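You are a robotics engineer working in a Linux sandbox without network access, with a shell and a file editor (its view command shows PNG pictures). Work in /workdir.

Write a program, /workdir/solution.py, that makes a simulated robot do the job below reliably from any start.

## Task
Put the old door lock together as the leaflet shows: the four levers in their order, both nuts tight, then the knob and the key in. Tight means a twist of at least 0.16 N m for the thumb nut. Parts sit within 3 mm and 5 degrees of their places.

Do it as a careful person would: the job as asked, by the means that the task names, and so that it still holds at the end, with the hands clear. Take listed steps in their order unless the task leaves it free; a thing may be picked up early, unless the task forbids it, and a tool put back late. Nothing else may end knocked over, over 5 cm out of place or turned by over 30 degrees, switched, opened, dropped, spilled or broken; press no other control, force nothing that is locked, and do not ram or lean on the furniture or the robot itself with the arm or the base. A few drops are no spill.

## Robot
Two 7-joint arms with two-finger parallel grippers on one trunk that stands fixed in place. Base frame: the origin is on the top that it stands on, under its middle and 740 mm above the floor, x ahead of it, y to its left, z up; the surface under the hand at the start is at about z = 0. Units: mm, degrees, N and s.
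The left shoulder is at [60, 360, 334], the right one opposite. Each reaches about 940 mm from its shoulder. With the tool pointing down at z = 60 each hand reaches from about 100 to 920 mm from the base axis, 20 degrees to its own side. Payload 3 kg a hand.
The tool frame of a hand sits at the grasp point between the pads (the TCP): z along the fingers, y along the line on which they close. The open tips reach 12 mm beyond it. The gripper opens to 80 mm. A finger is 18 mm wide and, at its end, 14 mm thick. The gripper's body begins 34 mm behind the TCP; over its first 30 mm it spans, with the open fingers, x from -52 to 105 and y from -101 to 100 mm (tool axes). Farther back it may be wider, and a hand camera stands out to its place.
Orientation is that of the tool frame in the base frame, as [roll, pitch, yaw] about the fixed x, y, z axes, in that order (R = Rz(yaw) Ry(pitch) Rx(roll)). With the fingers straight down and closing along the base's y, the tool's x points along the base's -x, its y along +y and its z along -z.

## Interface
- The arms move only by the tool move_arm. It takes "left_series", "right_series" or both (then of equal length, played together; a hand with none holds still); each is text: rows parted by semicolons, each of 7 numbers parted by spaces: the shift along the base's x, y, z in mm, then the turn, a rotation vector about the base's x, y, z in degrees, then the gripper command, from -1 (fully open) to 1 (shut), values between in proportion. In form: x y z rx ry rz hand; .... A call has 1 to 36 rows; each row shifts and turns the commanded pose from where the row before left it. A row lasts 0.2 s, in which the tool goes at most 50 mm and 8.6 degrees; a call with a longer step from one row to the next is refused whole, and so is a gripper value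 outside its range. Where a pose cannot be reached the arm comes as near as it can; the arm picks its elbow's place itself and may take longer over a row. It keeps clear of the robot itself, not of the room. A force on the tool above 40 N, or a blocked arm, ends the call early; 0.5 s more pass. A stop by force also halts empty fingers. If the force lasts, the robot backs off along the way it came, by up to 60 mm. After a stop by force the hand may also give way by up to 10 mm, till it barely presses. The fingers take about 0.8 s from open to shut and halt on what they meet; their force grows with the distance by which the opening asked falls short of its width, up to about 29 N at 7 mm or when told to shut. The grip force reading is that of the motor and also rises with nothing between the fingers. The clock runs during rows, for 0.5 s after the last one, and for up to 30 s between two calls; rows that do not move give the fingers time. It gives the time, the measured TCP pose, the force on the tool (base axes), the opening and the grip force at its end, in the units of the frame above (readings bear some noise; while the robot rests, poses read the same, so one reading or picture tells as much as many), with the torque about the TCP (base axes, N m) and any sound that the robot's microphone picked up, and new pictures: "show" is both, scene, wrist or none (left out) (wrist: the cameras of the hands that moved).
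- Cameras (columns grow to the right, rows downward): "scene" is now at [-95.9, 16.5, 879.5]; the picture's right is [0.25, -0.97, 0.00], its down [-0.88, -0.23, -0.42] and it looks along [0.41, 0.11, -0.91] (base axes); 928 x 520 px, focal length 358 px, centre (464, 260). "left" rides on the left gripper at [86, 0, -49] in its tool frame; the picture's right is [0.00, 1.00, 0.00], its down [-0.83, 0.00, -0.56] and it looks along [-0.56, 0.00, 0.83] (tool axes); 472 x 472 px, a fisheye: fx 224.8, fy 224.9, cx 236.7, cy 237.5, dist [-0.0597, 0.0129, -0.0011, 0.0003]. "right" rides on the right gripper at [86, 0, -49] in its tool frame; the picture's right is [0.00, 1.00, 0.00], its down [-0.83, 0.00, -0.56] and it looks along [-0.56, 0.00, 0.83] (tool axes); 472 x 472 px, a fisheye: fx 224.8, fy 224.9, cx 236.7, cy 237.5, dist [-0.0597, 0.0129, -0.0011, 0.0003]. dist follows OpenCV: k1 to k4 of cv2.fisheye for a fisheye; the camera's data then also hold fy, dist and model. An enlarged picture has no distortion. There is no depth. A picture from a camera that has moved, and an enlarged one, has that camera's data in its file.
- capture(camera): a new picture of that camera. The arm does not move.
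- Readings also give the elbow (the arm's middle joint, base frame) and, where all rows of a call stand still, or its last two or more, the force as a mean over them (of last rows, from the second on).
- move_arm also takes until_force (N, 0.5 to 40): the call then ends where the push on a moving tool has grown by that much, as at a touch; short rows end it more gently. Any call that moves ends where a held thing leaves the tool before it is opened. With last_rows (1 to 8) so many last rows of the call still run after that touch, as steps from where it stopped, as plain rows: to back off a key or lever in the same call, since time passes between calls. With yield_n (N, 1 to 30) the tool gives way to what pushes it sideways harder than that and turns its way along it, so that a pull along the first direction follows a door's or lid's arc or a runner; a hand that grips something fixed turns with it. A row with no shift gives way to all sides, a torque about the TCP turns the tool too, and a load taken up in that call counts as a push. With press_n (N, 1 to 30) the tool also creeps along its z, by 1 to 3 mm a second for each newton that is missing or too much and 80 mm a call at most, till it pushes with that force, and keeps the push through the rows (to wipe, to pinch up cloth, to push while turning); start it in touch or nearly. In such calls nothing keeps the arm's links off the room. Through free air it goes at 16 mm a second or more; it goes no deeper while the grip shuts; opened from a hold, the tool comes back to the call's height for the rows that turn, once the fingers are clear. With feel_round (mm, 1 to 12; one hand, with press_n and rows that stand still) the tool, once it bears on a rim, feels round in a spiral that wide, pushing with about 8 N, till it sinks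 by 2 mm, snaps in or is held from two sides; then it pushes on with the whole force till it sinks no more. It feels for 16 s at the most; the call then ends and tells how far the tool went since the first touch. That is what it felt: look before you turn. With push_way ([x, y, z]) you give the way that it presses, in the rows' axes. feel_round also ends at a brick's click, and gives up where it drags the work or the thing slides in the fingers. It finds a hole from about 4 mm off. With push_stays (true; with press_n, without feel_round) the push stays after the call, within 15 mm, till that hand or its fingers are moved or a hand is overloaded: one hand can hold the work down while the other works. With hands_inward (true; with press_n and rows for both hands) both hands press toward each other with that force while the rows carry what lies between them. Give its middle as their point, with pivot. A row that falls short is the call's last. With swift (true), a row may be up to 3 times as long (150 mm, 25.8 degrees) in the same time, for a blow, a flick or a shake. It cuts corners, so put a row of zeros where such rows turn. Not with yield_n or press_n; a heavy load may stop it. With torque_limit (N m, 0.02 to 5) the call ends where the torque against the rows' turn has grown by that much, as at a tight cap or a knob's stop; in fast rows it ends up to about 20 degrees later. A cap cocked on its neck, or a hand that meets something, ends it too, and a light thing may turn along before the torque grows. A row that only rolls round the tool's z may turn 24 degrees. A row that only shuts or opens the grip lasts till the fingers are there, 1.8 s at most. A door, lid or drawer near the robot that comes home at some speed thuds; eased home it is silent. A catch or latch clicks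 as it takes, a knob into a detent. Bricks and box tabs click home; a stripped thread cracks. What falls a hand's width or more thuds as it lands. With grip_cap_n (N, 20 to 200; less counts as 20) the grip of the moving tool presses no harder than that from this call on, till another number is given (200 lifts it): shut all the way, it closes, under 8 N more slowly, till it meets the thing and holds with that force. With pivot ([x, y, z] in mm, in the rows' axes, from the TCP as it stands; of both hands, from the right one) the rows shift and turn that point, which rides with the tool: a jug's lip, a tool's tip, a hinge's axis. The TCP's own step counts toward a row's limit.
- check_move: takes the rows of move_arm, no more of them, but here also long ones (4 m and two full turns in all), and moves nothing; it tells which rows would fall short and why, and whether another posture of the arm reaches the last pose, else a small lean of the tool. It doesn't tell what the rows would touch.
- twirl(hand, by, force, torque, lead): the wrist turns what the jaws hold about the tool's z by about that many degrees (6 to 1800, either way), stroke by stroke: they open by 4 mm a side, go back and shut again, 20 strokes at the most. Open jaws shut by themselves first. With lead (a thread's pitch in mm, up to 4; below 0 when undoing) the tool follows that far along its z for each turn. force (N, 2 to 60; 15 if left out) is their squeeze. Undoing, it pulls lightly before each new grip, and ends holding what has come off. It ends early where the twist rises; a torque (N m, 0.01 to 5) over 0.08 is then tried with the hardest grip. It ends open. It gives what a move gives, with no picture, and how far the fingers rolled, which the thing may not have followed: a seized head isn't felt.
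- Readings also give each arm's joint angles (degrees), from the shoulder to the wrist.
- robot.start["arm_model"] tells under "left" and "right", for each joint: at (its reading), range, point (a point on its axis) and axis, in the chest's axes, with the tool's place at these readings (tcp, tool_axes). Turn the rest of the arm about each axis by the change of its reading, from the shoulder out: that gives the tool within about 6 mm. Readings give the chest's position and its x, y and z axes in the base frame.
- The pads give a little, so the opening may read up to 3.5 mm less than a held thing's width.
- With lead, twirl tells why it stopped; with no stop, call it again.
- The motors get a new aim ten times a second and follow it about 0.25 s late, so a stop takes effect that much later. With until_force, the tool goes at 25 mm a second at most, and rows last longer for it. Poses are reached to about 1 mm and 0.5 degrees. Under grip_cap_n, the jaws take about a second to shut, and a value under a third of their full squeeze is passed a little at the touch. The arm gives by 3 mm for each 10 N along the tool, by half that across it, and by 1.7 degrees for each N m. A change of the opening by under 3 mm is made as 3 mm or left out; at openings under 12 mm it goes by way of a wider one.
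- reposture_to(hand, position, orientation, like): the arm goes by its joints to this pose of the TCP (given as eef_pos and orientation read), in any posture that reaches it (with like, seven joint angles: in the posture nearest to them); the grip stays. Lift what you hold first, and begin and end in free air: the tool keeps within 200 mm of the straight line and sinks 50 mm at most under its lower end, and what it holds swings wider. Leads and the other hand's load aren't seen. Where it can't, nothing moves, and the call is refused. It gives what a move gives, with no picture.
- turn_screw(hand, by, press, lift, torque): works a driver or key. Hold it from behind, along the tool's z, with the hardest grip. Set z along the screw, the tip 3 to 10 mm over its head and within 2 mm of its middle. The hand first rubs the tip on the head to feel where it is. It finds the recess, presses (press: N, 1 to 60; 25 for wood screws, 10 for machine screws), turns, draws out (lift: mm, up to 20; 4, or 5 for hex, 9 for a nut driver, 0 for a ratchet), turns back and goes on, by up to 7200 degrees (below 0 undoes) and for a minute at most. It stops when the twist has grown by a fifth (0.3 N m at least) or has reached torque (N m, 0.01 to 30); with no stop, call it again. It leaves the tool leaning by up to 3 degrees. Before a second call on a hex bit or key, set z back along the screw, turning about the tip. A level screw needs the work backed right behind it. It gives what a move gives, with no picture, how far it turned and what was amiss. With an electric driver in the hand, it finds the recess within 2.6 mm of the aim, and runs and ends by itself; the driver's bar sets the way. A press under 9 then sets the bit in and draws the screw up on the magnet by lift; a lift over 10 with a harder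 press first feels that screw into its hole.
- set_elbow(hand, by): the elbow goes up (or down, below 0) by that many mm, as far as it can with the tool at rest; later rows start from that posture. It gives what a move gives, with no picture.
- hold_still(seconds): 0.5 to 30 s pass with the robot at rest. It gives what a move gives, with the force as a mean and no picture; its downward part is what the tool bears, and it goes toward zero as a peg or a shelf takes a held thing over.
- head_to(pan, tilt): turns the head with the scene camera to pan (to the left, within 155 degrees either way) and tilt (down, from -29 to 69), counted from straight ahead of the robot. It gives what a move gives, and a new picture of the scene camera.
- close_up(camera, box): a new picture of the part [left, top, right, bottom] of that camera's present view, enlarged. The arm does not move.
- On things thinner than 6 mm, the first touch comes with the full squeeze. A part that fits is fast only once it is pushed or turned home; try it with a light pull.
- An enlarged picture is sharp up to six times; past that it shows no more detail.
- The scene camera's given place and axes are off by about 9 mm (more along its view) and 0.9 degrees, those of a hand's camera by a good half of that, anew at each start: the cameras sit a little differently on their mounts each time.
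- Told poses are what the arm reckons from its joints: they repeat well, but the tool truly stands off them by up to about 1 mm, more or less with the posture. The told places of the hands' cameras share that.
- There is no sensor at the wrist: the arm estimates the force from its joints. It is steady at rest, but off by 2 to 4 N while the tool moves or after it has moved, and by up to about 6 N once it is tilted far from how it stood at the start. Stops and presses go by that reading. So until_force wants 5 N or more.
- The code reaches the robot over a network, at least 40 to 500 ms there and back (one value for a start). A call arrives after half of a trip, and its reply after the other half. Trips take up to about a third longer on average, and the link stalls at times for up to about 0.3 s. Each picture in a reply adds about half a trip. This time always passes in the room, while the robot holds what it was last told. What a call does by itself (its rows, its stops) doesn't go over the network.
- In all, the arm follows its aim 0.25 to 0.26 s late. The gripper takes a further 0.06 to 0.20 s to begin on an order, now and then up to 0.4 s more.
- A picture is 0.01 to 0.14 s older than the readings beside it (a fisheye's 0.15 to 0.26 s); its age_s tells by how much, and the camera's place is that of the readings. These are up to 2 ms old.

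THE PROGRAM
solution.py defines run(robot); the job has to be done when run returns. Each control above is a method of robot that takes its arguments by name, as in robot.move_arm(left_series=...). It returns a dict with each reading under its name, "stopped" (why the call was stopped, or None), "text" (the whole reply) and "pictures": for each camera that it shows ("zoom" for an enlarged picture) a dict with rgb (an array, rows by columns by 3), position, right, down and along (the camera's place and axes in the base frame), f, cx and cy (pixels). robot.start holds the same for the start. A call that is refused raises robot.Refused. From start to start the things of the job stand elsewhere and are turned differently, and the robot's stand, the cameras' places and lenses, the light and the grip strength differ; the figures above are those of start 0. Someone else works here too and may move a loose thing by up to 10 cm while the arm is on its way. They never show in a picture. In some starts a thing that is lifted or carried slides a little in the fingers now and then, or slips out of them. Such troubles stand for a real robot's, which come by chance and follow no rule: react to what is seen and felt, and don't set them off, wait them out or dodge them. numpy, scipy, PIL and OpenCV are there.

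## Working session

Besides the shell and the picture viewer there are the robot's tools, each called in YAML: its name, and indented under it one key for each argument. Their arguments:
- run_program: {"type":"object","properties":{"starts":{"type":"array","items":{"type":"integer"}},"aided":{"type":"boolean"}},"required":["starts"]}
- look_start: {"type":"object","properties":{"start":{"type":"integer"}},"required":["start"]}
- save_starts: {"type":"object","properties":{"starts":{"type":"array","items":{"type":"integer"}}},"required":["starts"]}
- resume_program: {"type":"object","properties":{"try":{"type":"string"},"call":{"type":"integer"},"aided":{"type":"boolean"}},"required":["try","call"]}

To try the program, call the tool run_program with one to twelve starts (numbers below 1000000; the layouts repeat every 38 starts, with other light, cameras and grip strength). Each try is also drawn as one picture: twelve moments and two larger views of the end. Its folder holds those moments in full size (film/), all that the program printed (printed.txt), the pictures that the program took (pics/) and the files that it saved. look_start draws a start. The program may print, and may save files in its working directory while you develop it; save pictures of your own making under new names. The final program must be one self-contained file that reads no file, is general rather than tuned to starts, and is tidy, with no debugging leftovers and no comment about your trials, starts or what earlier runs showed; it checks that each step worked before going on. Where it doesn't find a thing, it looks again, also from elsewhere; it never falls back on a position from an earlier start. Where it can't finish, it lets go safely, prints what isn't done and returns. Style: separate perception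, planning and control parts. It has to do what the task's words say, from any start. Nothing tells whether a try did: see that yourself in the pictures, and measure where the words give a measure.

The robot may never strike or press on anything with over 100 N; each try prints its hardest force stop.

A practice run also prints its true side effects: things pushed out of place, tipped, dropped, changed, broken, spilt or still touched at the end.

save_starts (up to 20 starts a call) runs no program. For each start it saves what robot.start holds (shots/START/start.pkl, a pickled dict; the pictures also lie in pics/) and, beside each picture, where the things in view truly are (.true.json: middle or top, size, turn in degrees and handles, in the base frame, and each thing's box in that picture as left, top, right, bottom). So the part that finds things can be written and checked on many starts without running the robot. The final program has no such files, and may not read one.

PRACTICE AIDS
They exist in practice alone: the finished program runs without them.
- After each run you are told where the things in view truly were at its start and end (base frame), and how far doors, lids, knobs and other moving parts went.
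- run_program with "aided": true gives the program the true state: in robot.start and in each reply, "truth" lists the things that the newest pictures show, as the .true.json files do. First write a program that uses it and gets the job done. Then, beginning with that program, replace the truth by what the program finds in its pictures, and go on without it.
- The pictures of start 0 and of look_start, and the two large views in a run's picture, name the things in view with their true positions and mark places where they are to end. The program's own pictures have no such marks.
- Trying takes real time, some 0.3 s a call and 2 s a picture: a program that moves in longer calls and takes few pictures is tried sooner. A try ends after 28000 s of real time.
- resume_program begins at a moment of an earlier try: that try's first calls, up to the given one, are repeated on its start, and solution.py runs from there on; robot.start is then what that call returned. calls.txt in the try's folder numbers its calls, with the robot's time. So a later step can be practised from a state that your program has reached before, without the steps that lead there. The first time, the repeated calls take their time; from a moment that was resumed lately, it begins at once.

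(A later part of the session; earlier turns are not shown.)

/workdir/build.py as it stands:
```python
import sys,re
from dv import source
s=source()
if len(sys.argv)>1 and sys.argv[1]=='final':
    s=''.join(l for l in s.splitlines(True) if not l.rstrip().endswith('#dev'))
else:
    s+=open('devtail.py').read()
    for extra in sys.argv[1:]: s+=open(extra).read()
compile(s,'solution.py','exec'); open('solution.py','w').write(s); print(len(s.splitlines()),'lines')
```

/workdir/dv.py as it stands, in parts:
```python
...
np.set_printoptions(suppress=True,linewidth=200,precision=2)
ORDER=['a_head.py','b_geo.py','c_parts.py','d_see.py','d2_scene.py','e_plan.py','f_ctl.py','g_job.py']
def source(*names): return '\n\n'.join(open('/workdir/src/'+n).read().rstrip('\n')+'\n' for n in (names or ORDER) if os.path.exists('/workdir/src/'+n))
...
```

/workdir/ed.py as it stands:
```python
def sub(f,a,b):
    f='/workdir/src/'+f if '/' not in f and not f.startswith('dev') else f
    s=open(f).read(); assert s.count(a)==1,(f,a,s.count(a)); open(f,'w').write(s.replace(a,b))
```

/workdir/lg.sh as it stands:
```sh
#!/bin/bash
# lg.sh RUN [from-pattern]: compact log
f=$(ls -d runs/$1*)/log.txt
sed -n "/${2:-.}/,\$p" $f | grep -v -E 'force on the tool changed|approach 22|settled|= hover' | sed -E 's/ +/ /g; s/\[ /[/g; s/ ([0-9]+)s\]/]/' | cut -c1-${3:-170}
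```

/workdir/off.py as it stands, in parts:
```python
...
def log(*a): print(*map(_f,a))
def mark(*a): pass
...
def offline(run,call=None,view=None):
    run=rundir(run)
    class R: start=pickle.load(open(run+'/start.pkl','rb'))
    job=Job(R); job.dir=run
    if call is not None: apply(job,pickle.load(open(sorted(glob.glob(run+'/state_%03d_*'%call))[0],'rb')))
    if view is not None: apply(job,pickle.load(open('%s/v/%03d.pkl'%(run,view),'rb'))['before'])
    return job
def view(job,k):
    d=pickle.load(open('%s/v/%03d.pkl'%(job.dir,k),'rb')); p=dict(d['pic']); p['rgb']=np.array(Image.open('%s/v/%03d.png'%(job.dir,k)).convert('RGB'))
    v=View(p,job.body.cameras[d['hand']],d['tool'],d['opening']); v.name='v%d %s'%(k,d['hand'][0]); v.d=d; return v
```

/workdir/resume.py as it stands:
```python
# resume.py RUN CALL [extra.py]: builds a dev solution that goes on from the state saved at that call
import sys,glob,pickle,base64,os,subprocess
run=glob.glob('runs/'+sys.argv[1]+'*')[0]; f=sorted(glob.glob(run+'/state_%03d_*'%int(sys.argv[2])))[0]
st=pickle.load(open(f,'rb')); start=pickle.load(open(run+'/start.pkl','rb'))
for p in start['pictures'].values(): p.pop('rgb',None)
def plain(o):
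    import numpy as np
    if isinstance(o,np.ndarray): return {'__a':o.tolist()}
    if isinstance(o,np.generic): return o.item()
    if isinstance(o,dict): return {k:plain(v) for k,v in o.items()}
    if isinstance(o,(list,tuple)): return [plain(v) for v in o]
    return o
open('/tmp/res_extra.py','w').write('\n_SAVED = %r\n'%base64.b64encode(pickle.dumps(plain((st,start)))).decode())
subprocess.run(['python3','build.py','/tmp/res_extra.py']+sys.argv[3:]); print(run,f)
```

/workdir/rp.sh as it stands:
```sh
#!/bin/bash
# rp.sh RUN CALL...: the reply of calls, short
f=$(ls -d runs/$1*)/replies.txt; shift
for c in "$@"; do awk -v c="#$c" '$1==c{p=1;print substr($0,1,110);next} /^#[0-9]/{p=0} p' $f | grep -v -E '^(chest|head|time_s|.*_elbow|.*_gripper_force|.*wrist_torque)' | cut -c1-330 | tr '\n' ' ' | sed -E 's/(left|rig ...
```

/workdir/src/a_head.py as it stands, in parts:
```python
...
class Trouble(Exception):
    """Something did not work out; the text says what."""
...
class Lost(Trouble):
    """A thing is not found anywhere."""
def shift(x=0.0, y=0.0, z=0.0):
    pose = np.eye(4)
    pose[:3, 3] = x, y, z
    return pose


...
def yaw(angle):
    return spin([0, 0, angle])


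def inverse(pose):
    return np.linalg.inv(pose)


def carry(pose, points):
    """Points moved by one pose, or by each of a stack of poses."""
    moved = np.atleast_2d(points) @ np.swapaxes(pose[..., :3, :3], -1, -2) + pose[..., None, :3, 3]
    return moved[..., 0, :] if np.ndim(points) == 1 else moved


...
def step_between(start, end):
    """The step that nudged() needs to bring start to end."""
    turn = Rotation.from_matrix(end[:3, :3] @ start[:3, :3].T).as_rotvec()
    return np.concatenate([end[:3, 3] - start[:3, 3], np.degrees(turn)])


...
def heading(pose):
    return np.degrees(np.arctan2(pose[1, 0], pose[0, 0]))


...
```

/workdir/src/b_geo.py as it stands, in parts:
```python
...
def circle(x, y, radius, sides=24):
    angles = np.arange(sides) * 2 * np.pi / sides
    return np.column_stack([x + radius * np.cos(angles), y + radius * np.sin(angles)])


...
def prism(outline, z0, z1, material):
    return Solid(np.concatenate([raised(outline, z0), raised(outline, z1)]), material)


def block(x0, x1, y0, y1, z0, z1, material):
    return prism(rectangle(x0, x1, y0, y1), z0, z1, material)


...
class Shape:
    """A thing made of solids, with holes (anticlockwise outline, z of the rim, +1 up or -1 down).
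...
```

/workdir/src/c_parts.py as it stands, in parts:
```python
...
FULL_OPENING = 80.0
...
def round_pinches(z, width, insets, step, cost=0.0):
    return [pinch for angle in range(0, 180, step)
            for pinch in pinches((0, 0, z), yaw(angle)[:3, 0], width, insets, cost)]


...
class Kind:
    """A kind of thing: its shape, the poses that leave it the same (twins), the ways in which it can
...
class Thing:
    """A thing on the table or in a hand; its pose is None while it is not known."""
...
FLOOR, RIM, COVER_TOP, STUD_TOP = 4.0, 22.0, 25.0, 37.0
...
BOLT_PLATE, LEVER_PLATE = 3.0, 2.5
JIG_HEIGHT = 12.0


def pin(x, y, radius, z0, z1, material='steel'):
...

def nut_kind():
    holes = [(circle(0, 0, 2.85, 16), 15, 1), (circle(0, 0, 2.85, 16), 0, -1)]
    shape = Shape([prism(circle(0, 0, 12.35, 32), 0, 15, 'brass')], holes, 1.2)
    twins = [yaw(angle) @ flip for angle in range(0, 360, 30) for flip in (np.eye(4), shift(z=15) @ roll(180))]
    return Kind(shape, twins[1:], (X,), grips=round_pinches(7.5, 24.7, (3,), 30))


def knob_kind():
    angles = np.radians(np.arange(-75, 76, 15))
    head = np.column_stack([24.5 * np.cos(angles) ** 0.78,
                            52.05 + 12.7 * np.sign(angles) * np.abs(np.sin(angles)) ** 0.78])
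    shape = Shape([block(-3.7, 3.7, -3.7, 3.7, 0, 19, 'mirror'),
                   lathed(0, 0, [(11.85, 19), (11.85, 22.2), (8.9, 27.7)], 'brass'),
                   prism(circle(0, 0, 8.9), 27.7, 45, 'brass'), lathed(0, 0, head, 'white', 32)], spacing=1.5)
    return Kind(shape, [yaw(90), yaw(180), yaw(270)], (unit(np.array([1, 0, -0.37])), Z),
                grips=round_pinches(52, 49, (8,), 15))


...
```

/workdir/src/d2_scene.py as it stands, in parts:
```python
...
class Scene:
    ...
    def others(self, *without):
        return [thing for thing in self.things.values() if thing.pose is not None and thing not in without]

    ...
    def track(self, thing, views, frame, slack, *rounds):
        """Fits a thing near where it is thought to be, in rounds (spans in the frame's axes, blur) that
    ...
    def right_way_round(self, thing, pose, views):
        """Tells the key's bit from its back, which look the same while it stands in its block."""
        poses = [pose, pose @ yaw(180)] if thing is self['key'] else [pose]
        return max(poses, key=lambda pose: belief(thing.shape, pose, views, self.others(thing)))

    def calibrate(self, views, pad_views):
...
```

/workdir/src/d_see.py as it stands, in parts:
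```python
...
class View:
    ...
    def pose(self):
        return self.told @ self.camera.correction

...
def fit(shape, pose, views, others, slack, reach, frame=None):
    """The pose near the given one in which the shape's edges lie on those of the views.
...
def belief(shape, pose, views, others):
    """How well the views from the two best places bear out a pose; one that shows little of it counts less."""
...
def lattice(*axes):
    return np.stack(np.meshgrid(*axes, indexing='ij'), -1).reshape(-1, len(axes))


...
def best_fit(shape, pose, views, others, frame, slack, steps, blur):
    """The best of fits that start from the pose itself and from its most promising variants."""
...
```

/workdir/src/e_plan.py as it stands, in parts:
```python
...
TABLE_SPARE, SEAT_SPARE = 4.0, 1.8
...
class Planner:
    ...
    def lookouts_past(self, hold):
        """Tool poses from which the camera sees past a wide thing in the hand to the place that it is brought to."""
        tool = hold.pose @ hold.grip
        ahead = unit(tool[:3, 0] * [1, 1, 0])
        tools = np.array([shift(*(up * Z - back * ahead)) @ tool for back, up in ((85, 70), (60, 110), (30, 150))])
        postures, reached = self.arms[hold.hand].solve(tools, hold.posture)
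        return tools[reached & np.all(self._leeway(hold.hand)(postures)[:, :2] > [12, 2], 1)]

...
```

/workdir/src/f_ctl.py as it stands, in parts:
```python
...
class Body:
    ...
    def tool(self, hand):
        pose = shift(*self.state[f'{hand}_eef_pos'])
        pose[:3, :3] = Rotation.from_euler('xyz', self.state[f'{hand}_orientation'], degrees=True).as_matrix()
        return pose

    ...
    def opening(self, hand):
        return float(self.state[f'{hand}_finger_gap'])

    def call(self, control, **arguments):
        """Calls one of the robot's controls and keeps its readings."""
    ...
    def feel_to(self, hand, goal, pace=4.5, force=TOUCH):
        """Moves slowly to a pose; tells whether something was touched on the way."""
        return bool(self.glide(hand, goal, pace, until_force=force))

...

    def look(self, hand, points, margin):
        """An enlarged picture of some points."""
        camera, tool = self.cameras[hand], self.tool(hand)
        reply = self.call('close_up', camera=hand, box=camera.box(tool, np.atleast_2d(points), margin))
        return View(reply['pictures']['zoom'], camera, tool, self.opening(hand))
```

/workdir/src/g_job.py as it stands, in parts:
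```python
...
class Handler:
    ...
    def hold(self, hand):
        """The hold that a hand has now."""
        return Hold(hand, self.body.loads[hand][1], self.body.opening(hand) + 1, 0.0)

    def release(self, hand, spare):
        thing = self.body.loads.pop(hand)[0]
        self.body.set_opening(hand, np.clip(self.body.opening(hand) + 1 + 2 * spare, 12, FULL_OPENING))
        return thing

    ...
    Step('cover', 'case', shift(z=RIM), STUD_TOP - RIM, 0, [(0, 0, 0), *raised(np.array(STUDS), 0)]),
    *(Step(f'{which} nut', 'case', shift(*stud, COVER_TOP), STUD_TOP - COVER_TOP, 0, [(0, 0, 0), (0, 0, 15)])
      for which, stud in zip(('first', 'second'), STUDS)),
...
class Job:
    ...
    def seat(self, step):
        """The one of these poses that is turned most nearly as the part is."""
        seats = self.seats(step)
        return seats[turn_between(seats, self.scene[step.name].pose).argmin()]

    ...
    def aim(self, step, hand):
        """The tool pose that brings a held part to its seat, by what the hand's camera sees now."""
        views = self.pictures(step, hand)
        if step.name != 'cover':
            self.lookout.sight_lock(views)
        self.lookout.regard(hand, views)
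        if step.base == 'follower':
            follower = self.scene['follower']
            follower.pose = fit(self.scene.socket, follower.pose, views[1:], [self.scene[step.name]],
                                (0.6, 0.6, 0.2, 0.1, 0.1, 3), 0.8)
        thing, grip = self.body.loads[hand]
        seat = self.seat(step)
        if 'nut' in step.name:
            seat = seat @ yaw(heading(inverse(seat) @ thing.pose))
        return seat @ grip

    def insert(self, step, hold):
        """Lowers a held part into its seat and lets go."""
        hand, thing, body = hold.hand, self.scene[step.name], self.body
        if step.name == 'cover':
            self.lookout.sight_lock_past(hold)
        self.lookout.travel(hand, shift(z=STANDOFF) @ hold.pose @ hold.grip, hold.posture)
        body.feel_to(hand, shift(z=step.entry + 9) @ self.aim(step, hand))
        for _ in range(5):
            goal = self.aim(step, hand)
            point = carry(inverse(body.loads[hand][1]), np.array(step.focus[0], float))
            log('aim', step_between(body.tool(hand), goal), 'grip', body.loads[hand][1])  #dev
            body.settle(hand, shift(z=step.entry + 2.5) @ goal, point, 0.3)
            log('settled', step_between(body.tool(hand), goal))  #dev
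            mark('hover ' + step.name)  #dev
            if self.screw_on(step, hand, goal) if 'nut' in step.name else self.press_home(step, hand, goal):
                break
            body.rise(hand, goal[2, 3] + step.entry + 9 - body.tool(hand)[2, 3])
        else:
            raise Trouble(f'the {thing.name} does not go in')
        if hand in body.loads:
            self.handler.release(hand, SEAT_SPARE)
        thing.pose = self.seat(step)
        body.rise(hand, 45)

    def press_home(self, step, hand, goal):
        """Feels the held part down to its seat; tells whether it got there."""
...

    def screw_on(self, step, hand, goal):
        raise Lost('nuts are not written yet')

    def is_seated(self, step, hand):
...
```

View /tmp/a.png

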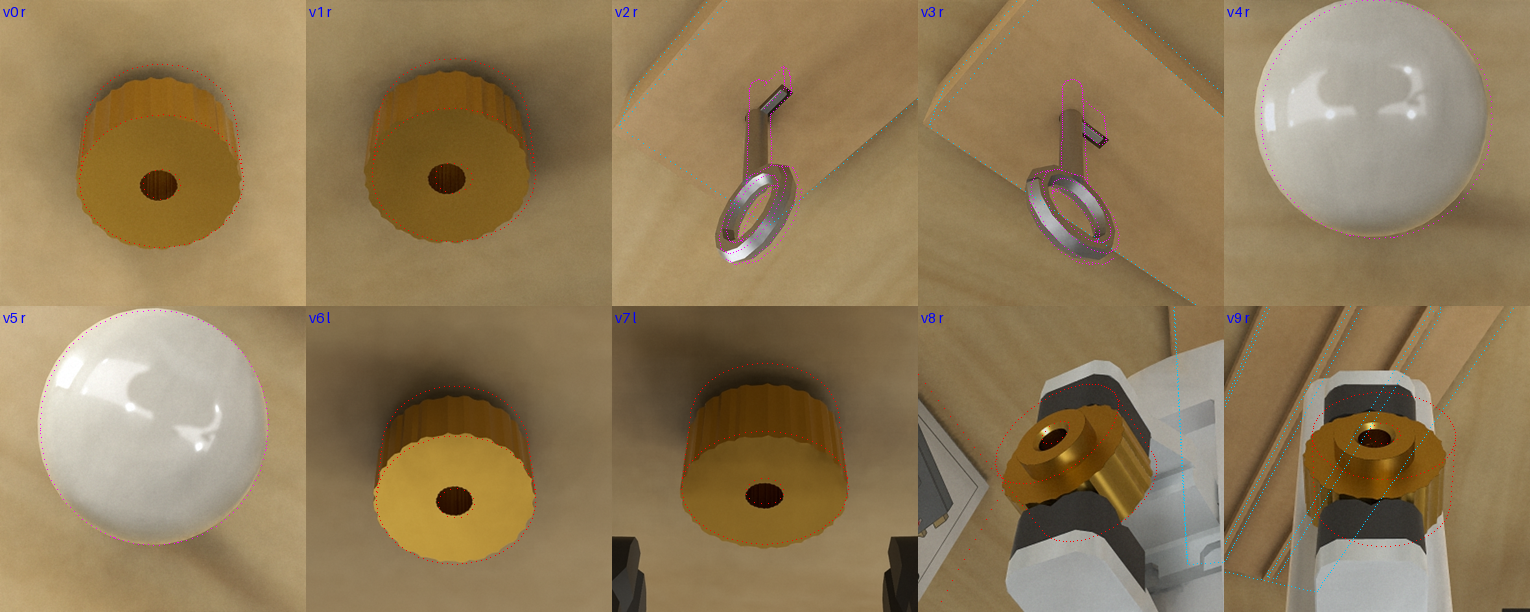

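```bash
cd /workdir; cat > /tmp/n.py <<'E'
import sys; sys.path.insert(0,'/workdir')
from off import *
data=[]
for run,k in (('028',0),('028',6),('028',7),('028',8),('028',9),('027',13)):
    job=offline(run,view=k); v=view(job,k); data.append((v,job.scene['first nut'].pose.copy()))
span=np.linspace(-2,2,5)
def nut(z0,rc,r=12.3,rh=2.85,cs=3.6):
    return Shape([prism(circle(0,0,r,32),z0,15,'brass'),prism(circle(0,0,rc,24),0,z0,'brass')],[(circle(0,0,rh,16),15,1),(circle(0,0,cs,16),0,-1)],1.2)
for a in [(3.5,6.5),(4,6.5),(4.5,6.5),(5,6.5),(4,6),(4,7),(4,6.5,12.15),(4,6.5,12.45),(4,6.5,12.3,2.6),(4,6.5,12.3,2.85,4.1)]:
    sh=nut(*a); r=[best_fit(sh,p,[v],[],p,(2,2,2,1,1,1),lattice(span,span,span,[0],[0],[0]),.8) for v,p in data]
    print(a,np.array([x[0] for x in r]))
E
OPENBLAS_NUM_THREADS=1 python3 /tmp/n.py
```

```text
(3.5, 6.5) [0.86 0.89 0.87 0.54 0.5  0.88]
(4, 6.5) [0.88 0.9  0.93 0.59 0.57 0.88]
(4.5, 6.5) [0.88 0.91 0.93 0.58 0.54 0.83]
(5, 6.5) [0.86 0.88 0.86 0.46 0.47 0.76]
(4, 6) [0.88 0.9  0.93 0.51 0.51 0.88]
(4, 7) [0.88 0.9  0.93 0.66 0.63 0.88]
(4, 6.5, 12.15) [0.88 0.9  0.92 0.61 0.58 0.91]
(4, 6.5, 12.45) [0.89 0.91 0.93 0.57 0.55 0.88]
(4, 6.5, 12.3, 2.6) [0.85 0.88 0.91 0.59 0.57 0.87]
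(4, 6.5, 12.3, 2.85, 4.1) [0.88 0.9  0.93 0.55 0.53 0.88]
```

```bash
cd /workdir; cat > /tmp/e.py <<'E'
import sys; sys.path.insert(0,'/workdir')
from ed import sub
s=open('src/c_parts.py').read(); a=s.index('def nut_kind'); b=s.index('def knob_kind')
s=s[:a]+'''def nut_kind():
    holes = [(circle(0, 0, 2.85, 16), 15, 1), (circle(0, 0, 3.6, 16), 0, -1)]
    shape = Shape([prism(circle(0, 0, 12.3, 32), 4, 15, 'brass'), prism(circle(0, 0, 7), 0, 4, 'brass')], holes, 1.2)
    return Kind(shape, [yaw(angle) for angle in range(30, 360, 30)], (X, Z), grips=round_pinches(9.5, 24.6, (4.3,), 30))


'''+s[b:]
open('src/c_parts.py','w').write(s)
sub('e_plan.py','''        tools = np.array([shift(*(up * Z - back * ahead)) @ tool for back, up in ((85, 70), (60, 110), (30, 150))])
''','''        edge = carry(inverse(hold.grip), self.body.loads[hold.hand][0].shape.corners)[:, 0].max()
        tools = np.array([shift(*(up * Z - (edge + more) * ahead)) @ tool for more, up in ((5, 100), (-10, 140), (-40, 170))])
''')
E
python3 /tmp/e.py; cat > /tmp/x.py <<'E'

def _screw(self, step, hand, goal):
    b = self.body; th = self.scene[step.name]
    def rel(): return step_between(goal, b.tool(hand))
    t = b.feel_to(hand, shift(z=step.entry - 6) @ goal, 1.5)
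    log('touch', t, rel(), b.state[hand + '_contact_force']); mark('on stud')
    del b.loads[hand]
    for by, lead in ((360, 1), (720, 1), (1800, 1), (1800, 1), (1800, 1)):
        r = b.call('twirl', hand=hand, by=by, lead=lead, torque=0.25)
        log('twirl', rel(), r['stopped'], [l for l in r['text'].split('truth')[0].splitlines() if not l.startswith(('left_', 'right_', 'chest', 'head'))], b.opening(hand), b.state[hand + '_contact_force'])
        v = b.look(hand, th.corners, 14)
        th.pose = self.scene.track(th, [v], shift(*th.middle), (1, 1, 3, 1, 1, 3), ((1, 1, 8, 0, 0, 0), 0.8))
        if th.pose is None: th.pose = b.tool(hand) @ inverse(goal) @ self.seat(step)
        log('nut', inverse(self.scene['case'].pose) @ th.pose)
        if r['stopped']: break
    raise Lost('enough')
Job.screw_on = _screw
E
python3 resume.py 027 379 /tmp/x.py
```

```text
2222 lines
runs/027_start27 runs/027_start27/state_379_first_nut.pkl
```

resume_program:
  try: "runs/027_start27"
  call: 379
  aided: true

```text
start 27: the program ran to its end; ended at 948 s after 38 calls; force stops 0; side effects: none; picture: runs/029_start27/film.png
truly, at the start (base frame, mm): dead bolt middle [332.0, 173.0, 26.0], turned 73.0 degrees; brass lock lever middle [396.0, 380.0, 16.0], turned -23.0 degrees; steel lock lever middle [357.0, 287.0, 16.0], turned -23.0 degrees; copper lock lever middle [415.0, 426.0, 16.0], turned -23.0 degrees; black lock lever middle [376.0, 333.0, 16.0], turned -23.0 degrees; latch bolt middle [294.0, 399.0, 11.0], turned 162.0 degrees; brass follower middle [197.0, 14.0, 11.0], turned 120.0 degrees; lock cover middle [179.0, -194.0, 9.0], turned -138.0 degrees; white door knob middle [205.0, -339.0, 33.0], turned -142.0 degrees; iron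 door key middle [481.0, -317.0, 43.0], turned -101.0 degrees; thumb nut middle [392.0, -263.0, 8.0], turned 171.0 degrees; thumb nut middle [412.0, -175.0, 8.0], turned 73.0 degrees; leaflet middle [634.0, 63.0, 133.0], turned -96.0 degrees; lock parts board middle [368.0, 310.0, 8.0], turned -113.0 degrees; knob block middle [490.0, -270.0, 13.0], turned -101.0 degrees; lock case middle [350.0, 0.0, 30.0], turned -90.0 degrees
truly, at the end (base frame, mm): dead bolt middle [328.0, 36.0, 24.0], turned -90.0 degrees; latch bolt middle [374.0, 17.0, 22.0], turned -90.0 degrees; brass follower middle [350.0, -40.0, 27.0], turned 91.0 degrees; lock cover middle [351.0, 0.0, 43.0], turned -90.0 degrees; white door knob middle [205.0, -339.0, 33.0], turned -142.0 degrees; iron door key middle [481.0, -317.0, 43.0], turned -101.0 degrees; thumb nut middle [392.0, -263.0, 8.0], turned 171.0 degrees; thumb nut middle [356.0, 58.0, 45.0], turned 52.0 degrees
Stopped, because enough. Not done: first nut, second nut, knob, key.
```

```bash
cd /workdir; ./lg.sh 029 gap 420 | head -50
```

```text
[390 v2] gap 23.80 24.60
[392 v3] track first nut 0.91 [0.56 -0.23 0.75 -0.12 -0.54 0.02]
[392 v3] then seat <-0.5 0.2 16.5 | -179.6 -0.4 120.0> <354.4 58.7 37.2 | -0.1 -0.0 60.5>
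[395 v5] track cover 0.62 [1.78 -0.62 0.34 -0.15 -0.12 -0.09]
[395 v5] track cover 0.75 [3.28 -0.7 0.5 0.29 -0.32 -0.29]
[395 v5] track first nut 0.87 [-0.03 -0.82 0.32 -0.03 0.52 0.54]
[398 v7] track cover 0.78 [-0.2 -0.23 0.03 0.29 -0.22 0.06]
[398 v7] track first nut 0.94 [0.42 -0.4 -0.23 -0.21 -0.17 -0.28]
[398 v7] aim [-0.42 -0.67 -20.54 0.34 0.13 0. ] grip <0.4 1.2 16.4 | -179.9 -0.0 119.7>
[405 v7] touch False [0.12 -0.63 6.14 -0.24 0.37 -0. ] [0.6, 0.8, 0.4]
[405 v7] ===== on stud
[406 v7] twirl [-0.48 -0.13 4.14 -0.64 -0.13 -0.11] None ['time_s: 790.0', 'fingers rolled: 360.0', 'strokes: 3'] 37.80 [0.7, -0.2, 0.8]
[407 v8] track first nut 0.89 [-0.72 0.42 -2.45 -0.3 0.33 -0. ]
[407 v8] nut <-57.7 4.8 28.7 | 0.3 0.8 150.4>
[408 v8] twirl [-0.18 -0.03 2.64 -1.34 -0.22 -1.02] None ['time_s: 841.7', 'fingers rolled: 720.0', 'strokes: 5'] 37.80 [0.8, -0.3, 1.0]
[409 v9] track first nut 0.85 [-0.48 0.09 -1.34 -0.02 -0.45 -0.76]
[409 v9] nut <-57.8 4.4 27.4 | -0.1 0.6 149.6>
[410 v9] twirl [-0.28 -0.33 0.04 -0.36 -0.02 -81.7 ] None ['time_s: 904.5', 'fingers rolled: 980.0', 'strokes: 6'] 37.80 [0.9, 1.2, 0.1]
[411 v10] track first nut 0.86 [0.73 0.43 -2.59 -0.18 0.45 -2.01]
[411 v10] nut <-58.2 5.0 24.8 | 0.2 1.0 147.6>
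[412 v10] stopped twirl the twist at the wrist rose to the torque asked for
[412 v10] twirl [-0.38 -0.53 -0.96 -0.71 0.22 -23.61] the twist at the wrist rose to the torque asked for ['time_s: 937.5', 'fingers rolled: 135.0', 'strokes: 4', 'stopped: the twist at the wrist rose to the torque asked for'] 37.60 [0.6, 0.8, 1.6]
[413 v11] track first nut 0.93 [-0.47 -0.41 -0.02 0.41 0.01 -1.84]
[413 v11] nut <-57.8 4.5 24.8 | 0.4 0.7 145.8>
[417 v11] ===== end
```

```bash
cd /workdir; ./rp.sh 029 412 | cut -c1-700; cat > /tmp/x.py <<'E'

def experiment(job):
    b = job.body; b.loads.clear(); hand = 'right'
    def tw(**k):
        r = b.call('twirl', hand=hand, **k)
        log(k, [l for l in r['text'].split('truth')[0].splitlines() if not l.startswith(('left_', 'right_', 'chest', 'head'))], b.state[hand + '_wrist_torque'], b.tool(hand))
    for t in (0.1, 0.16, 0.2, 0.25):
        tw(by=-20, torque=t)
    tw(by=400, lead=1, torque=0.25); tw(by=400, lead=1, torque=0.25)
    for t in (0.3, 0.4, 0.5, 0.65, 0.8, 1.2):
        tw(by=200, lead=1, torque=t)
E
python3 resume.py 029 405 /tmp/x.py
```

```text
#412 twirl {'hand': 'right', 'by': 1800, 'lead': 1, 'torque': 0.25} eef_pos: [364.1, 576.8, 496.6] orientation: [-180.0, -18.1, -164.9] contact_force: [-1.1, -0.1, -0.9] mean force: [-1.08, -0.06, -0.92] finger_gap: 60.7 joint angles: [-33.0, -21.3, 0.6, 114.5, -5.3, 104.0, -17.9] eef_pos: [356.3, 58.0, 53.8] orientation: [-179.7, 0.5, 156.8] contact_force: [0.6, 0.8, 1.6] mean force: [0.59, 0.82, 1.55] finger_gap: 37.6 joint angles: [66.6, 25.0, -10.4, 133.6, 10.2, 22.2, 70.9] fingers rolled: 135.0 strokes: 4 stopped: the twist at the wrist rose to the torque asked for 
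2216 lines
runs/029_start27 runs/029_start27/state_405_on_stud.pkl
```

resume_program:
  try: "runs/029_start27"
  call: 413
  aided: true

```text
start 27: the program ran to its end; ended at 1193 s after 12 calls; force stops 0; side effects: none; picture: runs/030_start27/film.png
truly, at the start (base frame, mm): dead bolt middle [332.0, 173.0, 26.0], turned 73.0 degrees; brass lock lever middle [396.0, 380.0, 16.0], turned -23.0 degrees; steel lock lever middle [357.0, 287.0, 16.0], turned -23.0 degrees; copper lock lever middle [415.0, 426.0, 16.0], turned -23.0 degrees; black lock lever middle [376.0, 333.0, 16.0], turned -23.0 degrees; latch bolt middle [294.0, 399.0, 11.0], turned 162.0 degrees; brass follower middle [197.0, 14.0, 11.0], turned 120.0 degrees; lock cover middle [179.0, -194.0, 9.0], turned -138.0 degrees; white door knob middle [205.0, -339.0, 33.0], turned -142.0 degrees; iron door key middle [481.0, -317.0, 43.0], turned -101.0 degrees; thumb nut middle [392.0, -263.0, 8.0], turned 171.0 degrees; thumb nut middle [412.0, -175.0, 8.0], turned 73.0 degrees; leaflet middle [634.0, 63.0, 133.0], turned -96.0 degrees; lock parts board middle [368.0, 310.0, 8.0], turned -113.0 degrees; knob block middle [490.0, -270.0, 13.0], turned -101.0 degrees; lock case middle [350.0, 0.0, 30.0], turned -90.0 degrees
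truly, at the end (base frame, mm): dead bolt middle [327.0, 36.0, 24.0], turned -90.0 degrees; latch bolt middle [374.0, 16.0, 22.0], turned -90.0 degrees; brass follower middle [349.0, -40.0, 27.0], turned 91.0 degrees; lock cover middle [350.0, -1.0, 43.0], turned -90.0 degrees; white door knob middle [205.0, -339.0, 33.0], turned -142.0 degrees; iron door key middle [481.0, -317.0, 43.0], turned -101.0 degrees; thumb nut middle [392.0, -263.0, 8.0], turned 171.0 degrees; thumb nut middle [355.0, 57.0, 45.0], turned 47.0 degrees; lock case middle [349.0, -1.0, 30.0], turned -90.0 degrees; lock parts board middle [368.0, 310.0, 8.0], turned -113.0 degrees; leaflet middle [634.0, 63.0, 133.0], turned -96.0 degrees; knob block middle [490.0, -270.0, 13.0], turned -101.0 degrees
```

```bash
cd /workdir; ./lg.sh 030 . 330 | grep -v "] stopped"
```

```text
[406 v0] {'by': -20, 'torque': 0.1} ['time_s: 951.2', 'fingers rolled: -1.0', 'strokes: 2', 'stopped: the twist at the wrist rose to the torque asked for'] [-0.19, 0.18, 0.06] <356.1 57.9 53.5 | -179.9 0.5 157.6>
[407 v0] {'by': -20, 'torque': 0.16} ['time_s: 962.7', 'fingers rolled: -1.0', 'strokes: 2', 'stopped: the twist at the wrist rose to the torque asked for'] [-0.37, 0.15, 0.28] <355.8 58.1 53.3 | 180.0 0.5 158.4>
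[408 v0] {'by': -20, 'torque': 0.2} ['time_s: 974.8', 'fingers rolled: -1.0', 'strokes: 2', 'stopped: the twist at the wrist rose to the torque asked for'] [-0.22, 0.07, 0.07] <355.4 58.0 52.9 | -180.0 0.5 159.1>
[409 v0] {'by': -20, 'torque': 0.25} ['time_s: 981.0', 'fingers rolled: -20.0', 'strokes: 1'] [-0.25, 0.13, 0.09] <355.2 57.8 52.8 | 180.0 0.6 179.1>
[410 v0] {'by': 400, 'lead': 1, 'torque': 0.25} ['time_s: 1027.1', 'fingers rolled: 400.0', 'strokes: 6'] [-0.13, 0.1, 0.11] <356.2 57.9 54.2 | -179.9 0.4 -175.9>
[411 v0] {'by': 400, 'lead': 1, 'torque': 0.25} ['time_s: 1066.4', 'fingers rolled: 400.0', 'strokes: 5'] [-0.21, -0.09, 0.13] <356.8 57.3 53.4 | -179.9 0.8 143.8>
[412 v0] {'by': 200, 'lead': 1, 'torque': 0.3} ['time_s: 1094.6', 'fingers rolled: 200.0', 'strokes: 4'] [-0.21, 0.13, 0.07] <355.1 58.6 53.5 | 179.9 1.0 125.3>
[413 v0] {'by': 200, 'lead': 1, 'torque': 0.4} ['time_s: 1119.4', 'fingers rolled: 72.0', 'strokes: 3', 'stopped: the twist at the wrist rose to the torque asked for'] [-0.16, 0.07, 0.1] <356.0 57.2 53.1 | -179.2 0.0 -119.3>
[414 v0] {'by': 200, 'lead': 1, 'torque': 0.5} ['time_s: 1138.7', 'fingers rolled: 200.0', 'strokes: 3'] [-0.16, 0.03, 0.2] <355.5 57.6 52.9 | -179.2 0.5 -139.7>
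[415 v0] {'by': 200, 'lead': 1, 'torque': 0.65} ['time_s: 1157.0', 'fingers rolled: 200.0', 'strokes: 3'] [-0.24, 0.03, 0.2] <354.8 57.6 52.6 | -179.2 0.5 -159.9>
[416 v0] {'by': 200, 'lead': 1, 'torque': 0.8} ['time_s: 1175.2', 'fingers rolled: 200.0', 'strokes: 3'] [-0.16, 0.09, 0.15] <354.7 57.6 52.5 | -179.6 0.8 179.7>
[417 v0] {'by': 200, 'lead': 1, 'torque': 1.2} ['time_s: 1192.4', 'fingers rolled: 200.0', 'strokes: 2'] [-0.4, -0.01, 0.11] <355.3 57.6 52.7 | -179.8 1.0 160.1>
[417 v0] ===== end
```

```bash
cd /workdir; cat > /tmp/e.py <<'E'
import sys; sys.path.insert(0,'/workdir')
from ed import sub
sub('f_ctl.py','''    def look(self''','''    def twirl(self, hand, by, torque, lead):
        """Turns what is between the fingers; tells whether the twist rose to the torque. The fingers end open."""
        self.loads.pop(hand, None)
        stopped = self.call('twirl', hand=hand, by=by, torque=torque, lead=lead, force=25)['stopped']
        self.commands[hand] = 1 - 2 * self.opening(hand) / FULL_OPENING
        log('twirl', by, torque, stopped, self.state.get('fingers rolled'), self.tool(hand))  #dev
        return 'torque' in (stopped or '')

    def look(self''')
sub('g_job.py',"STUD_TOP - COVER_TOP, 0, [","STUD_TOP - COVER_TOP, 4.3, [")
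sub('g_job.py',"if self.screw_on(step, hand, goal) if 'nut' in step.name else self.press_home(step, hand, goal):","if self.press_home(step, hand, goal):")
sub('g_job.py','''        if hand in body.loads:
            self.handler.release(hand, SEAT_SPARE)
''','''        if 'nut' in step.name:
            self.screw_down(hand)
        else:
            self.handler.release(hand, SEAT_SPARE)
''')
sub('g_job.py','''    def screw_on(self, step, hand, goal):
        raise Lost('nuts are not written yet')
''','''    def screw_down(self, hand):
        """Turns a nut down its stud till it is tight; where the fingers slide on it, a lesser twist has to show."""
        for by, torque in ((1080, 0.25),) * 3 + ((90, 0.21), (90, 0.18)):
            if self.body.twirl(hand, by, torque, THREAD_PITCH):
                return
        raise Trouble('a nut does not get tight')
''')
sub('c_parts.py',"JIG_HEIGHT = 12.0\n","JIG_HEIGHT = 12.0\nTHREAD_PITCH = 1.0\n")
sub('c_parts.py',"Shape([block(-3.7, 3.7, -3.7, 3.7, 0, 19, 'mirror'),","Shape([*SPINDLE.solids,")
sub('c_parts.py',"def knob_kind():","SPINDLE = Shape([block(-3.7, 3.7, -3.7, 3.7, 0, 19, 'mirror')], spacing=0.6)\n\n\ndef knob_kind():")
sub('d2_scene.py','''        """Tells the key's bit from its back, which look the same while it stands in its block."""
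        poses = [pose, pose @ yaw(180)] if thing is self['key'] else [pose]
        return max(poses, key=lambda pose: belief(thing.shape, pose, views, self.others(thing)))
''','''        """Looks for the small parts that tell how the key and the knob are turned: the bit and the spindle."""
        if thing is self['key']:
            return max((pose, pose @ yaw(180)), key=lambda pose: belief(thing.shape, pose, views, self.others(thing)))
        if thing is self['knob']:
            head = Thing('head', Kind(Shape(thing.shape.solids[1:])))
            head.pose = pose
            fits = [fit(SPINDLE, pose @ yaw(angle), views, [head], (0.7, 0.7, 0.7, 0.3, 0.3, 8), 1.0, pose)
                    for angle in range(-40, 50, 10)]
            log('spindle', np.array([(heading(inverse(pose) @ f), belief(SPINDLE, f, views, [head])) for f in fits]).T)  #dev
            return max(fits, key=lambda pose: belief(SPINDLE, pose, views, [head]))
        return pose
''')
E
python3 /tmp/e.py; python3 resume.py 027 379
```

```text
2231 lines
runs/027_start27 runs/027_start27/state_379_first_nut.pkl
```

resume_program:
  try: "runs/027_start27"
  call: 379
  aided: true

```text
start 27: the program ran to its end; ended at 1373 s after 187 calls; force stops 0; side effects: none; picture: runs/031_start27/film.png
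truly, at the start (base frame, mm): dead bolt middle [332.0, 173.0, 26.0], turned 73.0 degrees; brass lock lever middle [396.0, 380.0, 16.0], turned -23.0 degrees; steel lock lever middle [357.0, 287.0, 16.0], turned -23.0 degrees; copper lock lever middle [415.0, 426.0, 16.0], turned -23.0 degrees; black lock lever middle [376.0, 333.0, 16.0], turned -23.0 degrees; latch bolt middle [294.0, 399.0, 11.0], turned 162.0 degrees; brass follower middle [197.0, 14.0, 11.0], turned 120.0 degrees; lock cover middle [179.0, -194.0, 9.0], turned -138.0 degrees; white door knob middle [205.0, -339.0, 33.0], turned -142.0 degrees; iron door key middle [481.0, -317.0, 43.0], turned -101.0 degrees; thumb nut middle [392.0, -263.0, 8.0], turned 171.0 degrees; thumb nut middle [412.0, -175.0, 8.0], turned 73.0 degrees; leaflet middle [634.0, 63.0, 133.0], turned -96.0 degrees; lock parts board middle [368.0, 310.0, 8.0], turned -113.0 degrees; knob block middle [490.0, -270.0, 13.0], turned -101.0 degrees; lock case middle [350.0, 0.0, 30.0], turned -90.0 degrees
truly, at the end (base frame, mm): dead bolt middle [327.0, 36.0, 24.0], turned -90.0 degrees; latch bolt middle [373.0, 17.0, 22.0], turned -90.0 degrees; brass follower middle [349.0, -40.0, 27.0], turned 91.0 degrees; lock cover middle [350.0, -1.0, 43.0], turned -90.0 degrees; white door knob middle [349.0, -40.0, 53.0], turned -179.0 degrees; iron door key middle [191.0, 53.0, 3.0], turned -140.0 degrees; thumb nut middle [315.0, -57.0, 45.0], turned -80.0 degrees; thumb nut middle [355.0, 57.0, 45.0], turned 121.0 degrees
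Stopped, because the key does not come to its place (there is no way to grip the key). Not done: key.
```

```bash
cd /workdir; ./lg.sh 031 twirl 160 | grep -v -E "approach|] stopped" | head -90
```

```text
[401 v7] twirl 1080 0.25 None 1060.00 <354.9 59.2 56.7 | -179.3 0.3 -98.2>
[402 v7] twirl 1080 0.25 None 900.00 <354.6 58.1 55.5 | -179.1 0.1 -98.9>
[403 v7] twirl 1080 0.25 the twist at the wrist rose to the torque asked for 209.00 <354.8 58.0 55.0 | 179.8 0.2 105.2>
[406 v9] track cover 0.38 [-0.79 -1. 0.31 0.13 0.01 0.22]
[406 v9] track cover 0.33 [-0.51 0.25 0.08 -0.39 0.17 -0.1 ]
[406 v9] TROUBLE the lock cover is not seen where it should be
[411 v11] refine first nut 0.61 <354.7 58.0 37.7 | -0.3 -0.1 62.4> [0.61]
[411 v11] sits? first nut [-0.33 -0.82 -0.36 -0.38 -0.01 2.05]
[415 v14] track cover 0.75 [0.37 -1.3 0.22 0.11 -0.02 0.12]
[415 v14] track first nut 0.91 [-0.36 0.06 0.47 -0.29 0.06 0.12]
[415 v14] sits? first nut [-0.36 0.06 0.47 -0.29 0.06 0.12]
[415 v14] ===== second nut
[415 v14] sits? second nut [77.61 -206.27 -37.29 -0.41 0.39 -5.61]
[415 v14] plan second nut seat right <0.0 0.0 17.2 | 180.0 0.0 -0.0> 1.50 2.16 [16.17 18.28 -0.02 161.73 -0.03 -0.02 -188.66] [49.76 12.54 -0.01 155.89 -0.02 10
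[421 v15] track second nut 0.87 [-0.26 0.31 1.29 0.03 0.02 -1.13]
[423 v16] track second nut 0.92 [0.29 0.21 1.4 0.11 -0.43 -0.73]
[431 v16] gap 24.20 24.60
[433 v17] track second nut 0.86 [-0.07 -0.42 1.37 -0.39 -0.44 0.14]
[433 v17] then seat <0.3 0.3 15.8 | -179.5 0.2 -0.1> <316.7 -56.7 41.6 | -0.6 0.1 150.5>
[439 v19] track cover 0.78 [-0.14 0.14 0.4 -0.07 -0.23 -0.19]
[439 v19] track second nut 0.84 [2.51 -1.96 -0.39 -0. -0.31 -3.19]
[442 v21] track cover 0.74 [-0.22 0.05 0.35 0.19 0.25 0.09]
[442 v21] track second nut 0.92 [-0.19 0.25 0.6 0.06 0.11 1.01]
[442 v21] aim [0.45 0.13 -21.15 0.21 0.21 0. ] grip <3.1 0.0 15.6 | -179.3 0.1 2.0>
[449 v21] press [-0.15 -0.03 5.25 -0.13 -0.26 -0.1 ] [-0.2, 0.0, 1.2]
[450 v21] twirl 1080 0.25 None 970.00 <316.0 -56.6 56.5 | -179.9 -0.2 79.5>
[451 v21] twirl 1080 0.25 None 900.00 <315.5 -56.6 54.9 | -179.9 -0.3 79.3>
[452 v21] twirl 1080 0.25 the twist at the wrist rose to the torque asked for 312.00 <316.0 -56.6 53.9 | 180.0 0.2 174.0>
[455 v23] track cover 0.77 [0.95 -1.33 -0.73 0.22 0.09 -0.03]
[455 v23] track second nut 0.88 [-0.33 0.46 0.97 -0.88 0.09 1.64]
[455 v23] sits? second nut [-0.33 0.46 0.97 -0.88 0.09 1.64]
[455 v23] ===== knob
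[455 v23] sits? knob [-143.46 -297.77 -22.72 -0.77 -0.23 -25.92]
[455 v23] plan knob seat left <1.0 -1.7 55.5 | 180.0 30.0 -60.0> 7.67 9.76 [60.26 56.59 16.08 76.04 18.49 57.81 -115.82] [55.85 31.19 -1.06 112.51 -1.7 67.03 -1
[462 v24] track knob 0.68 [-1.91 0.82 0.74 0.05 0.24 -6.07]
[464 v25] track knob 0.64 [0.13 0.15 0.7 0.18 -0.54 -2.09]
[468 v25] gap 47.50 49
[470 v26] track knob 0.44 [0.44 0.65 0.73 0.15 -4.98 0.9 ]
[470 v26] track knob 0.51 [-0.57 0.89 0.58 -0.21 0.89 -2.04]
[470 v26] track knob 0.50 [-0.3 0.87 0.71 -0.15 0.74 -1.44]
[470 v26] spindle [[-17.79 -16.61 -16.56 -16.51 -15.08 -7.17 6.23 31.38 45.65]
 [0.56 0.58 0.58 0.58 0.57 0.41 0.27 0.1 0.19]]
[470 v26] then seat <0.9 -2.0 54.2 | -179.6 29.1 -41.3> <350.6 -41.2 22.7 | 0.7 0.4 1.1>
[474 v28] track cover 0.69 [-1.09 1.24 -0.31 -0.23 0.15 -0.03]
[474 v28] track cover 0.72 [-1.12 1.43 -0.7 -0.16 0.53 -0.29]
[474 v28] track knob 0.63 [0.28 0.4 -0.31 0.64 0.89 -0.13]
[474 v28] track knob 0.63 [0.45 0.22 -0.21 0.84 0.98 -0.3 ]
[474 v28] track knob 0.64 [0.16 0.52 -0.4 0.58 0.86 -0.46]
[474 v28] spindle [[-35.21 -15.69 -0.1 0.26 0.42 0.57 9.62 14.2 37.52]
 [0.12 0.3 0.56 0.56 0.56 0.56 0.47 0.42 0.24]]
[477 v30] track cover 0.63 [-0.49 0.45 -0.09 -0.13 0.23 0.19]
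[477 v30] track cover 0.63 [-0.49 0.45 -0.09 -0.13 0.23 0.19]
[477 v30] track knob 0.72 [-0.58 -0.58 -0.59 -1.62 -2.12 0.7 ]
[477 v30] spindle [[-39.63 -23.7 -10.63 0.22 0.34 0.38 14.26 22.36 37.76]
 [0.23 0.34 0.49 0.64 0.64 0.64 0.47 0.45 0.29]]
[477 v30] aim [1.04 0.05 -23.01 1.2 2.08 -0.45] grip <1.4 -2.1 54.8 | -179.6 30.7 -41.6>
[480 v30] press [-0.14 -0.05 -0.59 0.02 0.04 -0.1 ] [-0.8, -1.0, -0.4]
[484 v32] track cover 0.65 [-0.14 0.16 0.19 0.25 -0.44 0.03]
[484 v32] track cover 0.65 [-0.2 0.17 0.19 0.3 -0.47 0.07]
[484 v32] track knob 0.84 [0.89 -0.54 0.25 -0.31 -0.3 -0.69]
[484 v32] sits? knob [0.89 -0.54 0.25 -0.31 -0.3 -0.69]
[484 v32] ===== key
[484 v32] sits? key [128.62 -345.15 -10.06 -1.09 -0.19 -11.37]
[484 v32] plan key seat right <0.0 0.0 70.5 | 180.0 0.0 0.0> 0.57 0.61 [6.4 11.92 -0.57 150.98 -1.82 17.18 -71.56] [52.4 16.81 0.34 139.8 0.75 23.16 -38.47]
[489 v33] track key 0.70 [0.21 -0.5 0.89 0.71 -0.02 -0.29]
[491 v34] track key 0.68 [-0.11 0.38 -0.2 0.63 -0.14 0.13]
[494 v34] gap 4.80 4.70
[496 v35] track key 0.38 [0.35 -0.5 0.04 -0.38 -0.71 -0.26]
[496 v35] track key 0.39 [1.56 0.6 3.15 -5.96 1.57 4.53]
[496 v35] track key 0.27 [4.97 23.7 -9.64 31.06 -6.15 -1.22]
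[496 v35] TROUBLE the key is not seen in the fingers
[502 v36] place 0 240
[503 v37] track key 0.63 [1.07 0.3 0.17 0.25 -0.75 0.34]
[503 v37] track key 0.63 [1.07 0.3 0.17 0.25 -0.75 0.34]
[503 v37] track key 0.63 [1.07 0.3 0.17 0.25 -0.75 0.34]
[505 v37] set down True <151.4 80.5 1.9 | -0.2 -0.0 89.8>
[512 v39] refine key 0.37 <170.2 84.6 3.3 | -92.6 -8.8 -143.2> [0.37 0.32 0.32 0.3 0.29 0.26]
[516 v41] candidate key 0.00 <484.2 -315.4 4.2 | -0.1 -0.2 -100.9>
[516 v41] candidate key 0.00 <502.3 -221.1 3.9 | 0.1 0.2 79.1>
[516 v41] candidate key 0.47 <62.1 258.3 1.5 | -0.4 -0.1 -62.3>
[523 v43] refine key 0.25 <44.6 273.8 -1.9 | 0.6 1.0 166.8> [0.25 0.23 0.23 0.23 0.22 0.2 ]
[523 v43] candidate key 0.45 <63.5 257.0 3.2 | -0.2 -0.1 -27.7>
[523 v43] candidate key 0.41 <64.2 256.3 -0.1 | 0.4 -0.6 -45.9>
[523 v43] candidate key 0.57 <167.7 83.2 4.4 | -90.0 -2.8 -139.5>
[528 v45] refine key 0.69 <165.7 83.2 1.5 | -89.1 -4.9 -139.7> [0.69 0.62 0.58 0.52 0.5 0.46]
[528 v45] sits? key [-164.62 26.02 -51.36 34.26 85.1 -42.89]
[528 v45] TROUBLE there is no way to grip the key
[532 v47] refine key 0.66 <166.3 82.9 1.8 | -88.4 -4.9 -139.6> [0.66 0.6 0.54 0.5 0.43 0.26]
[532 v47] sits? key [-163.91 25.82 -50.65 33.78 84.59 -42.92]
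[532 v47] TROUBLE there is no way to grip the key
```

```bash
cd /workdir; python3 sv.py 031 33,34,36,44,7,25,29,31 4 0.8
```

```text
(no output)
```

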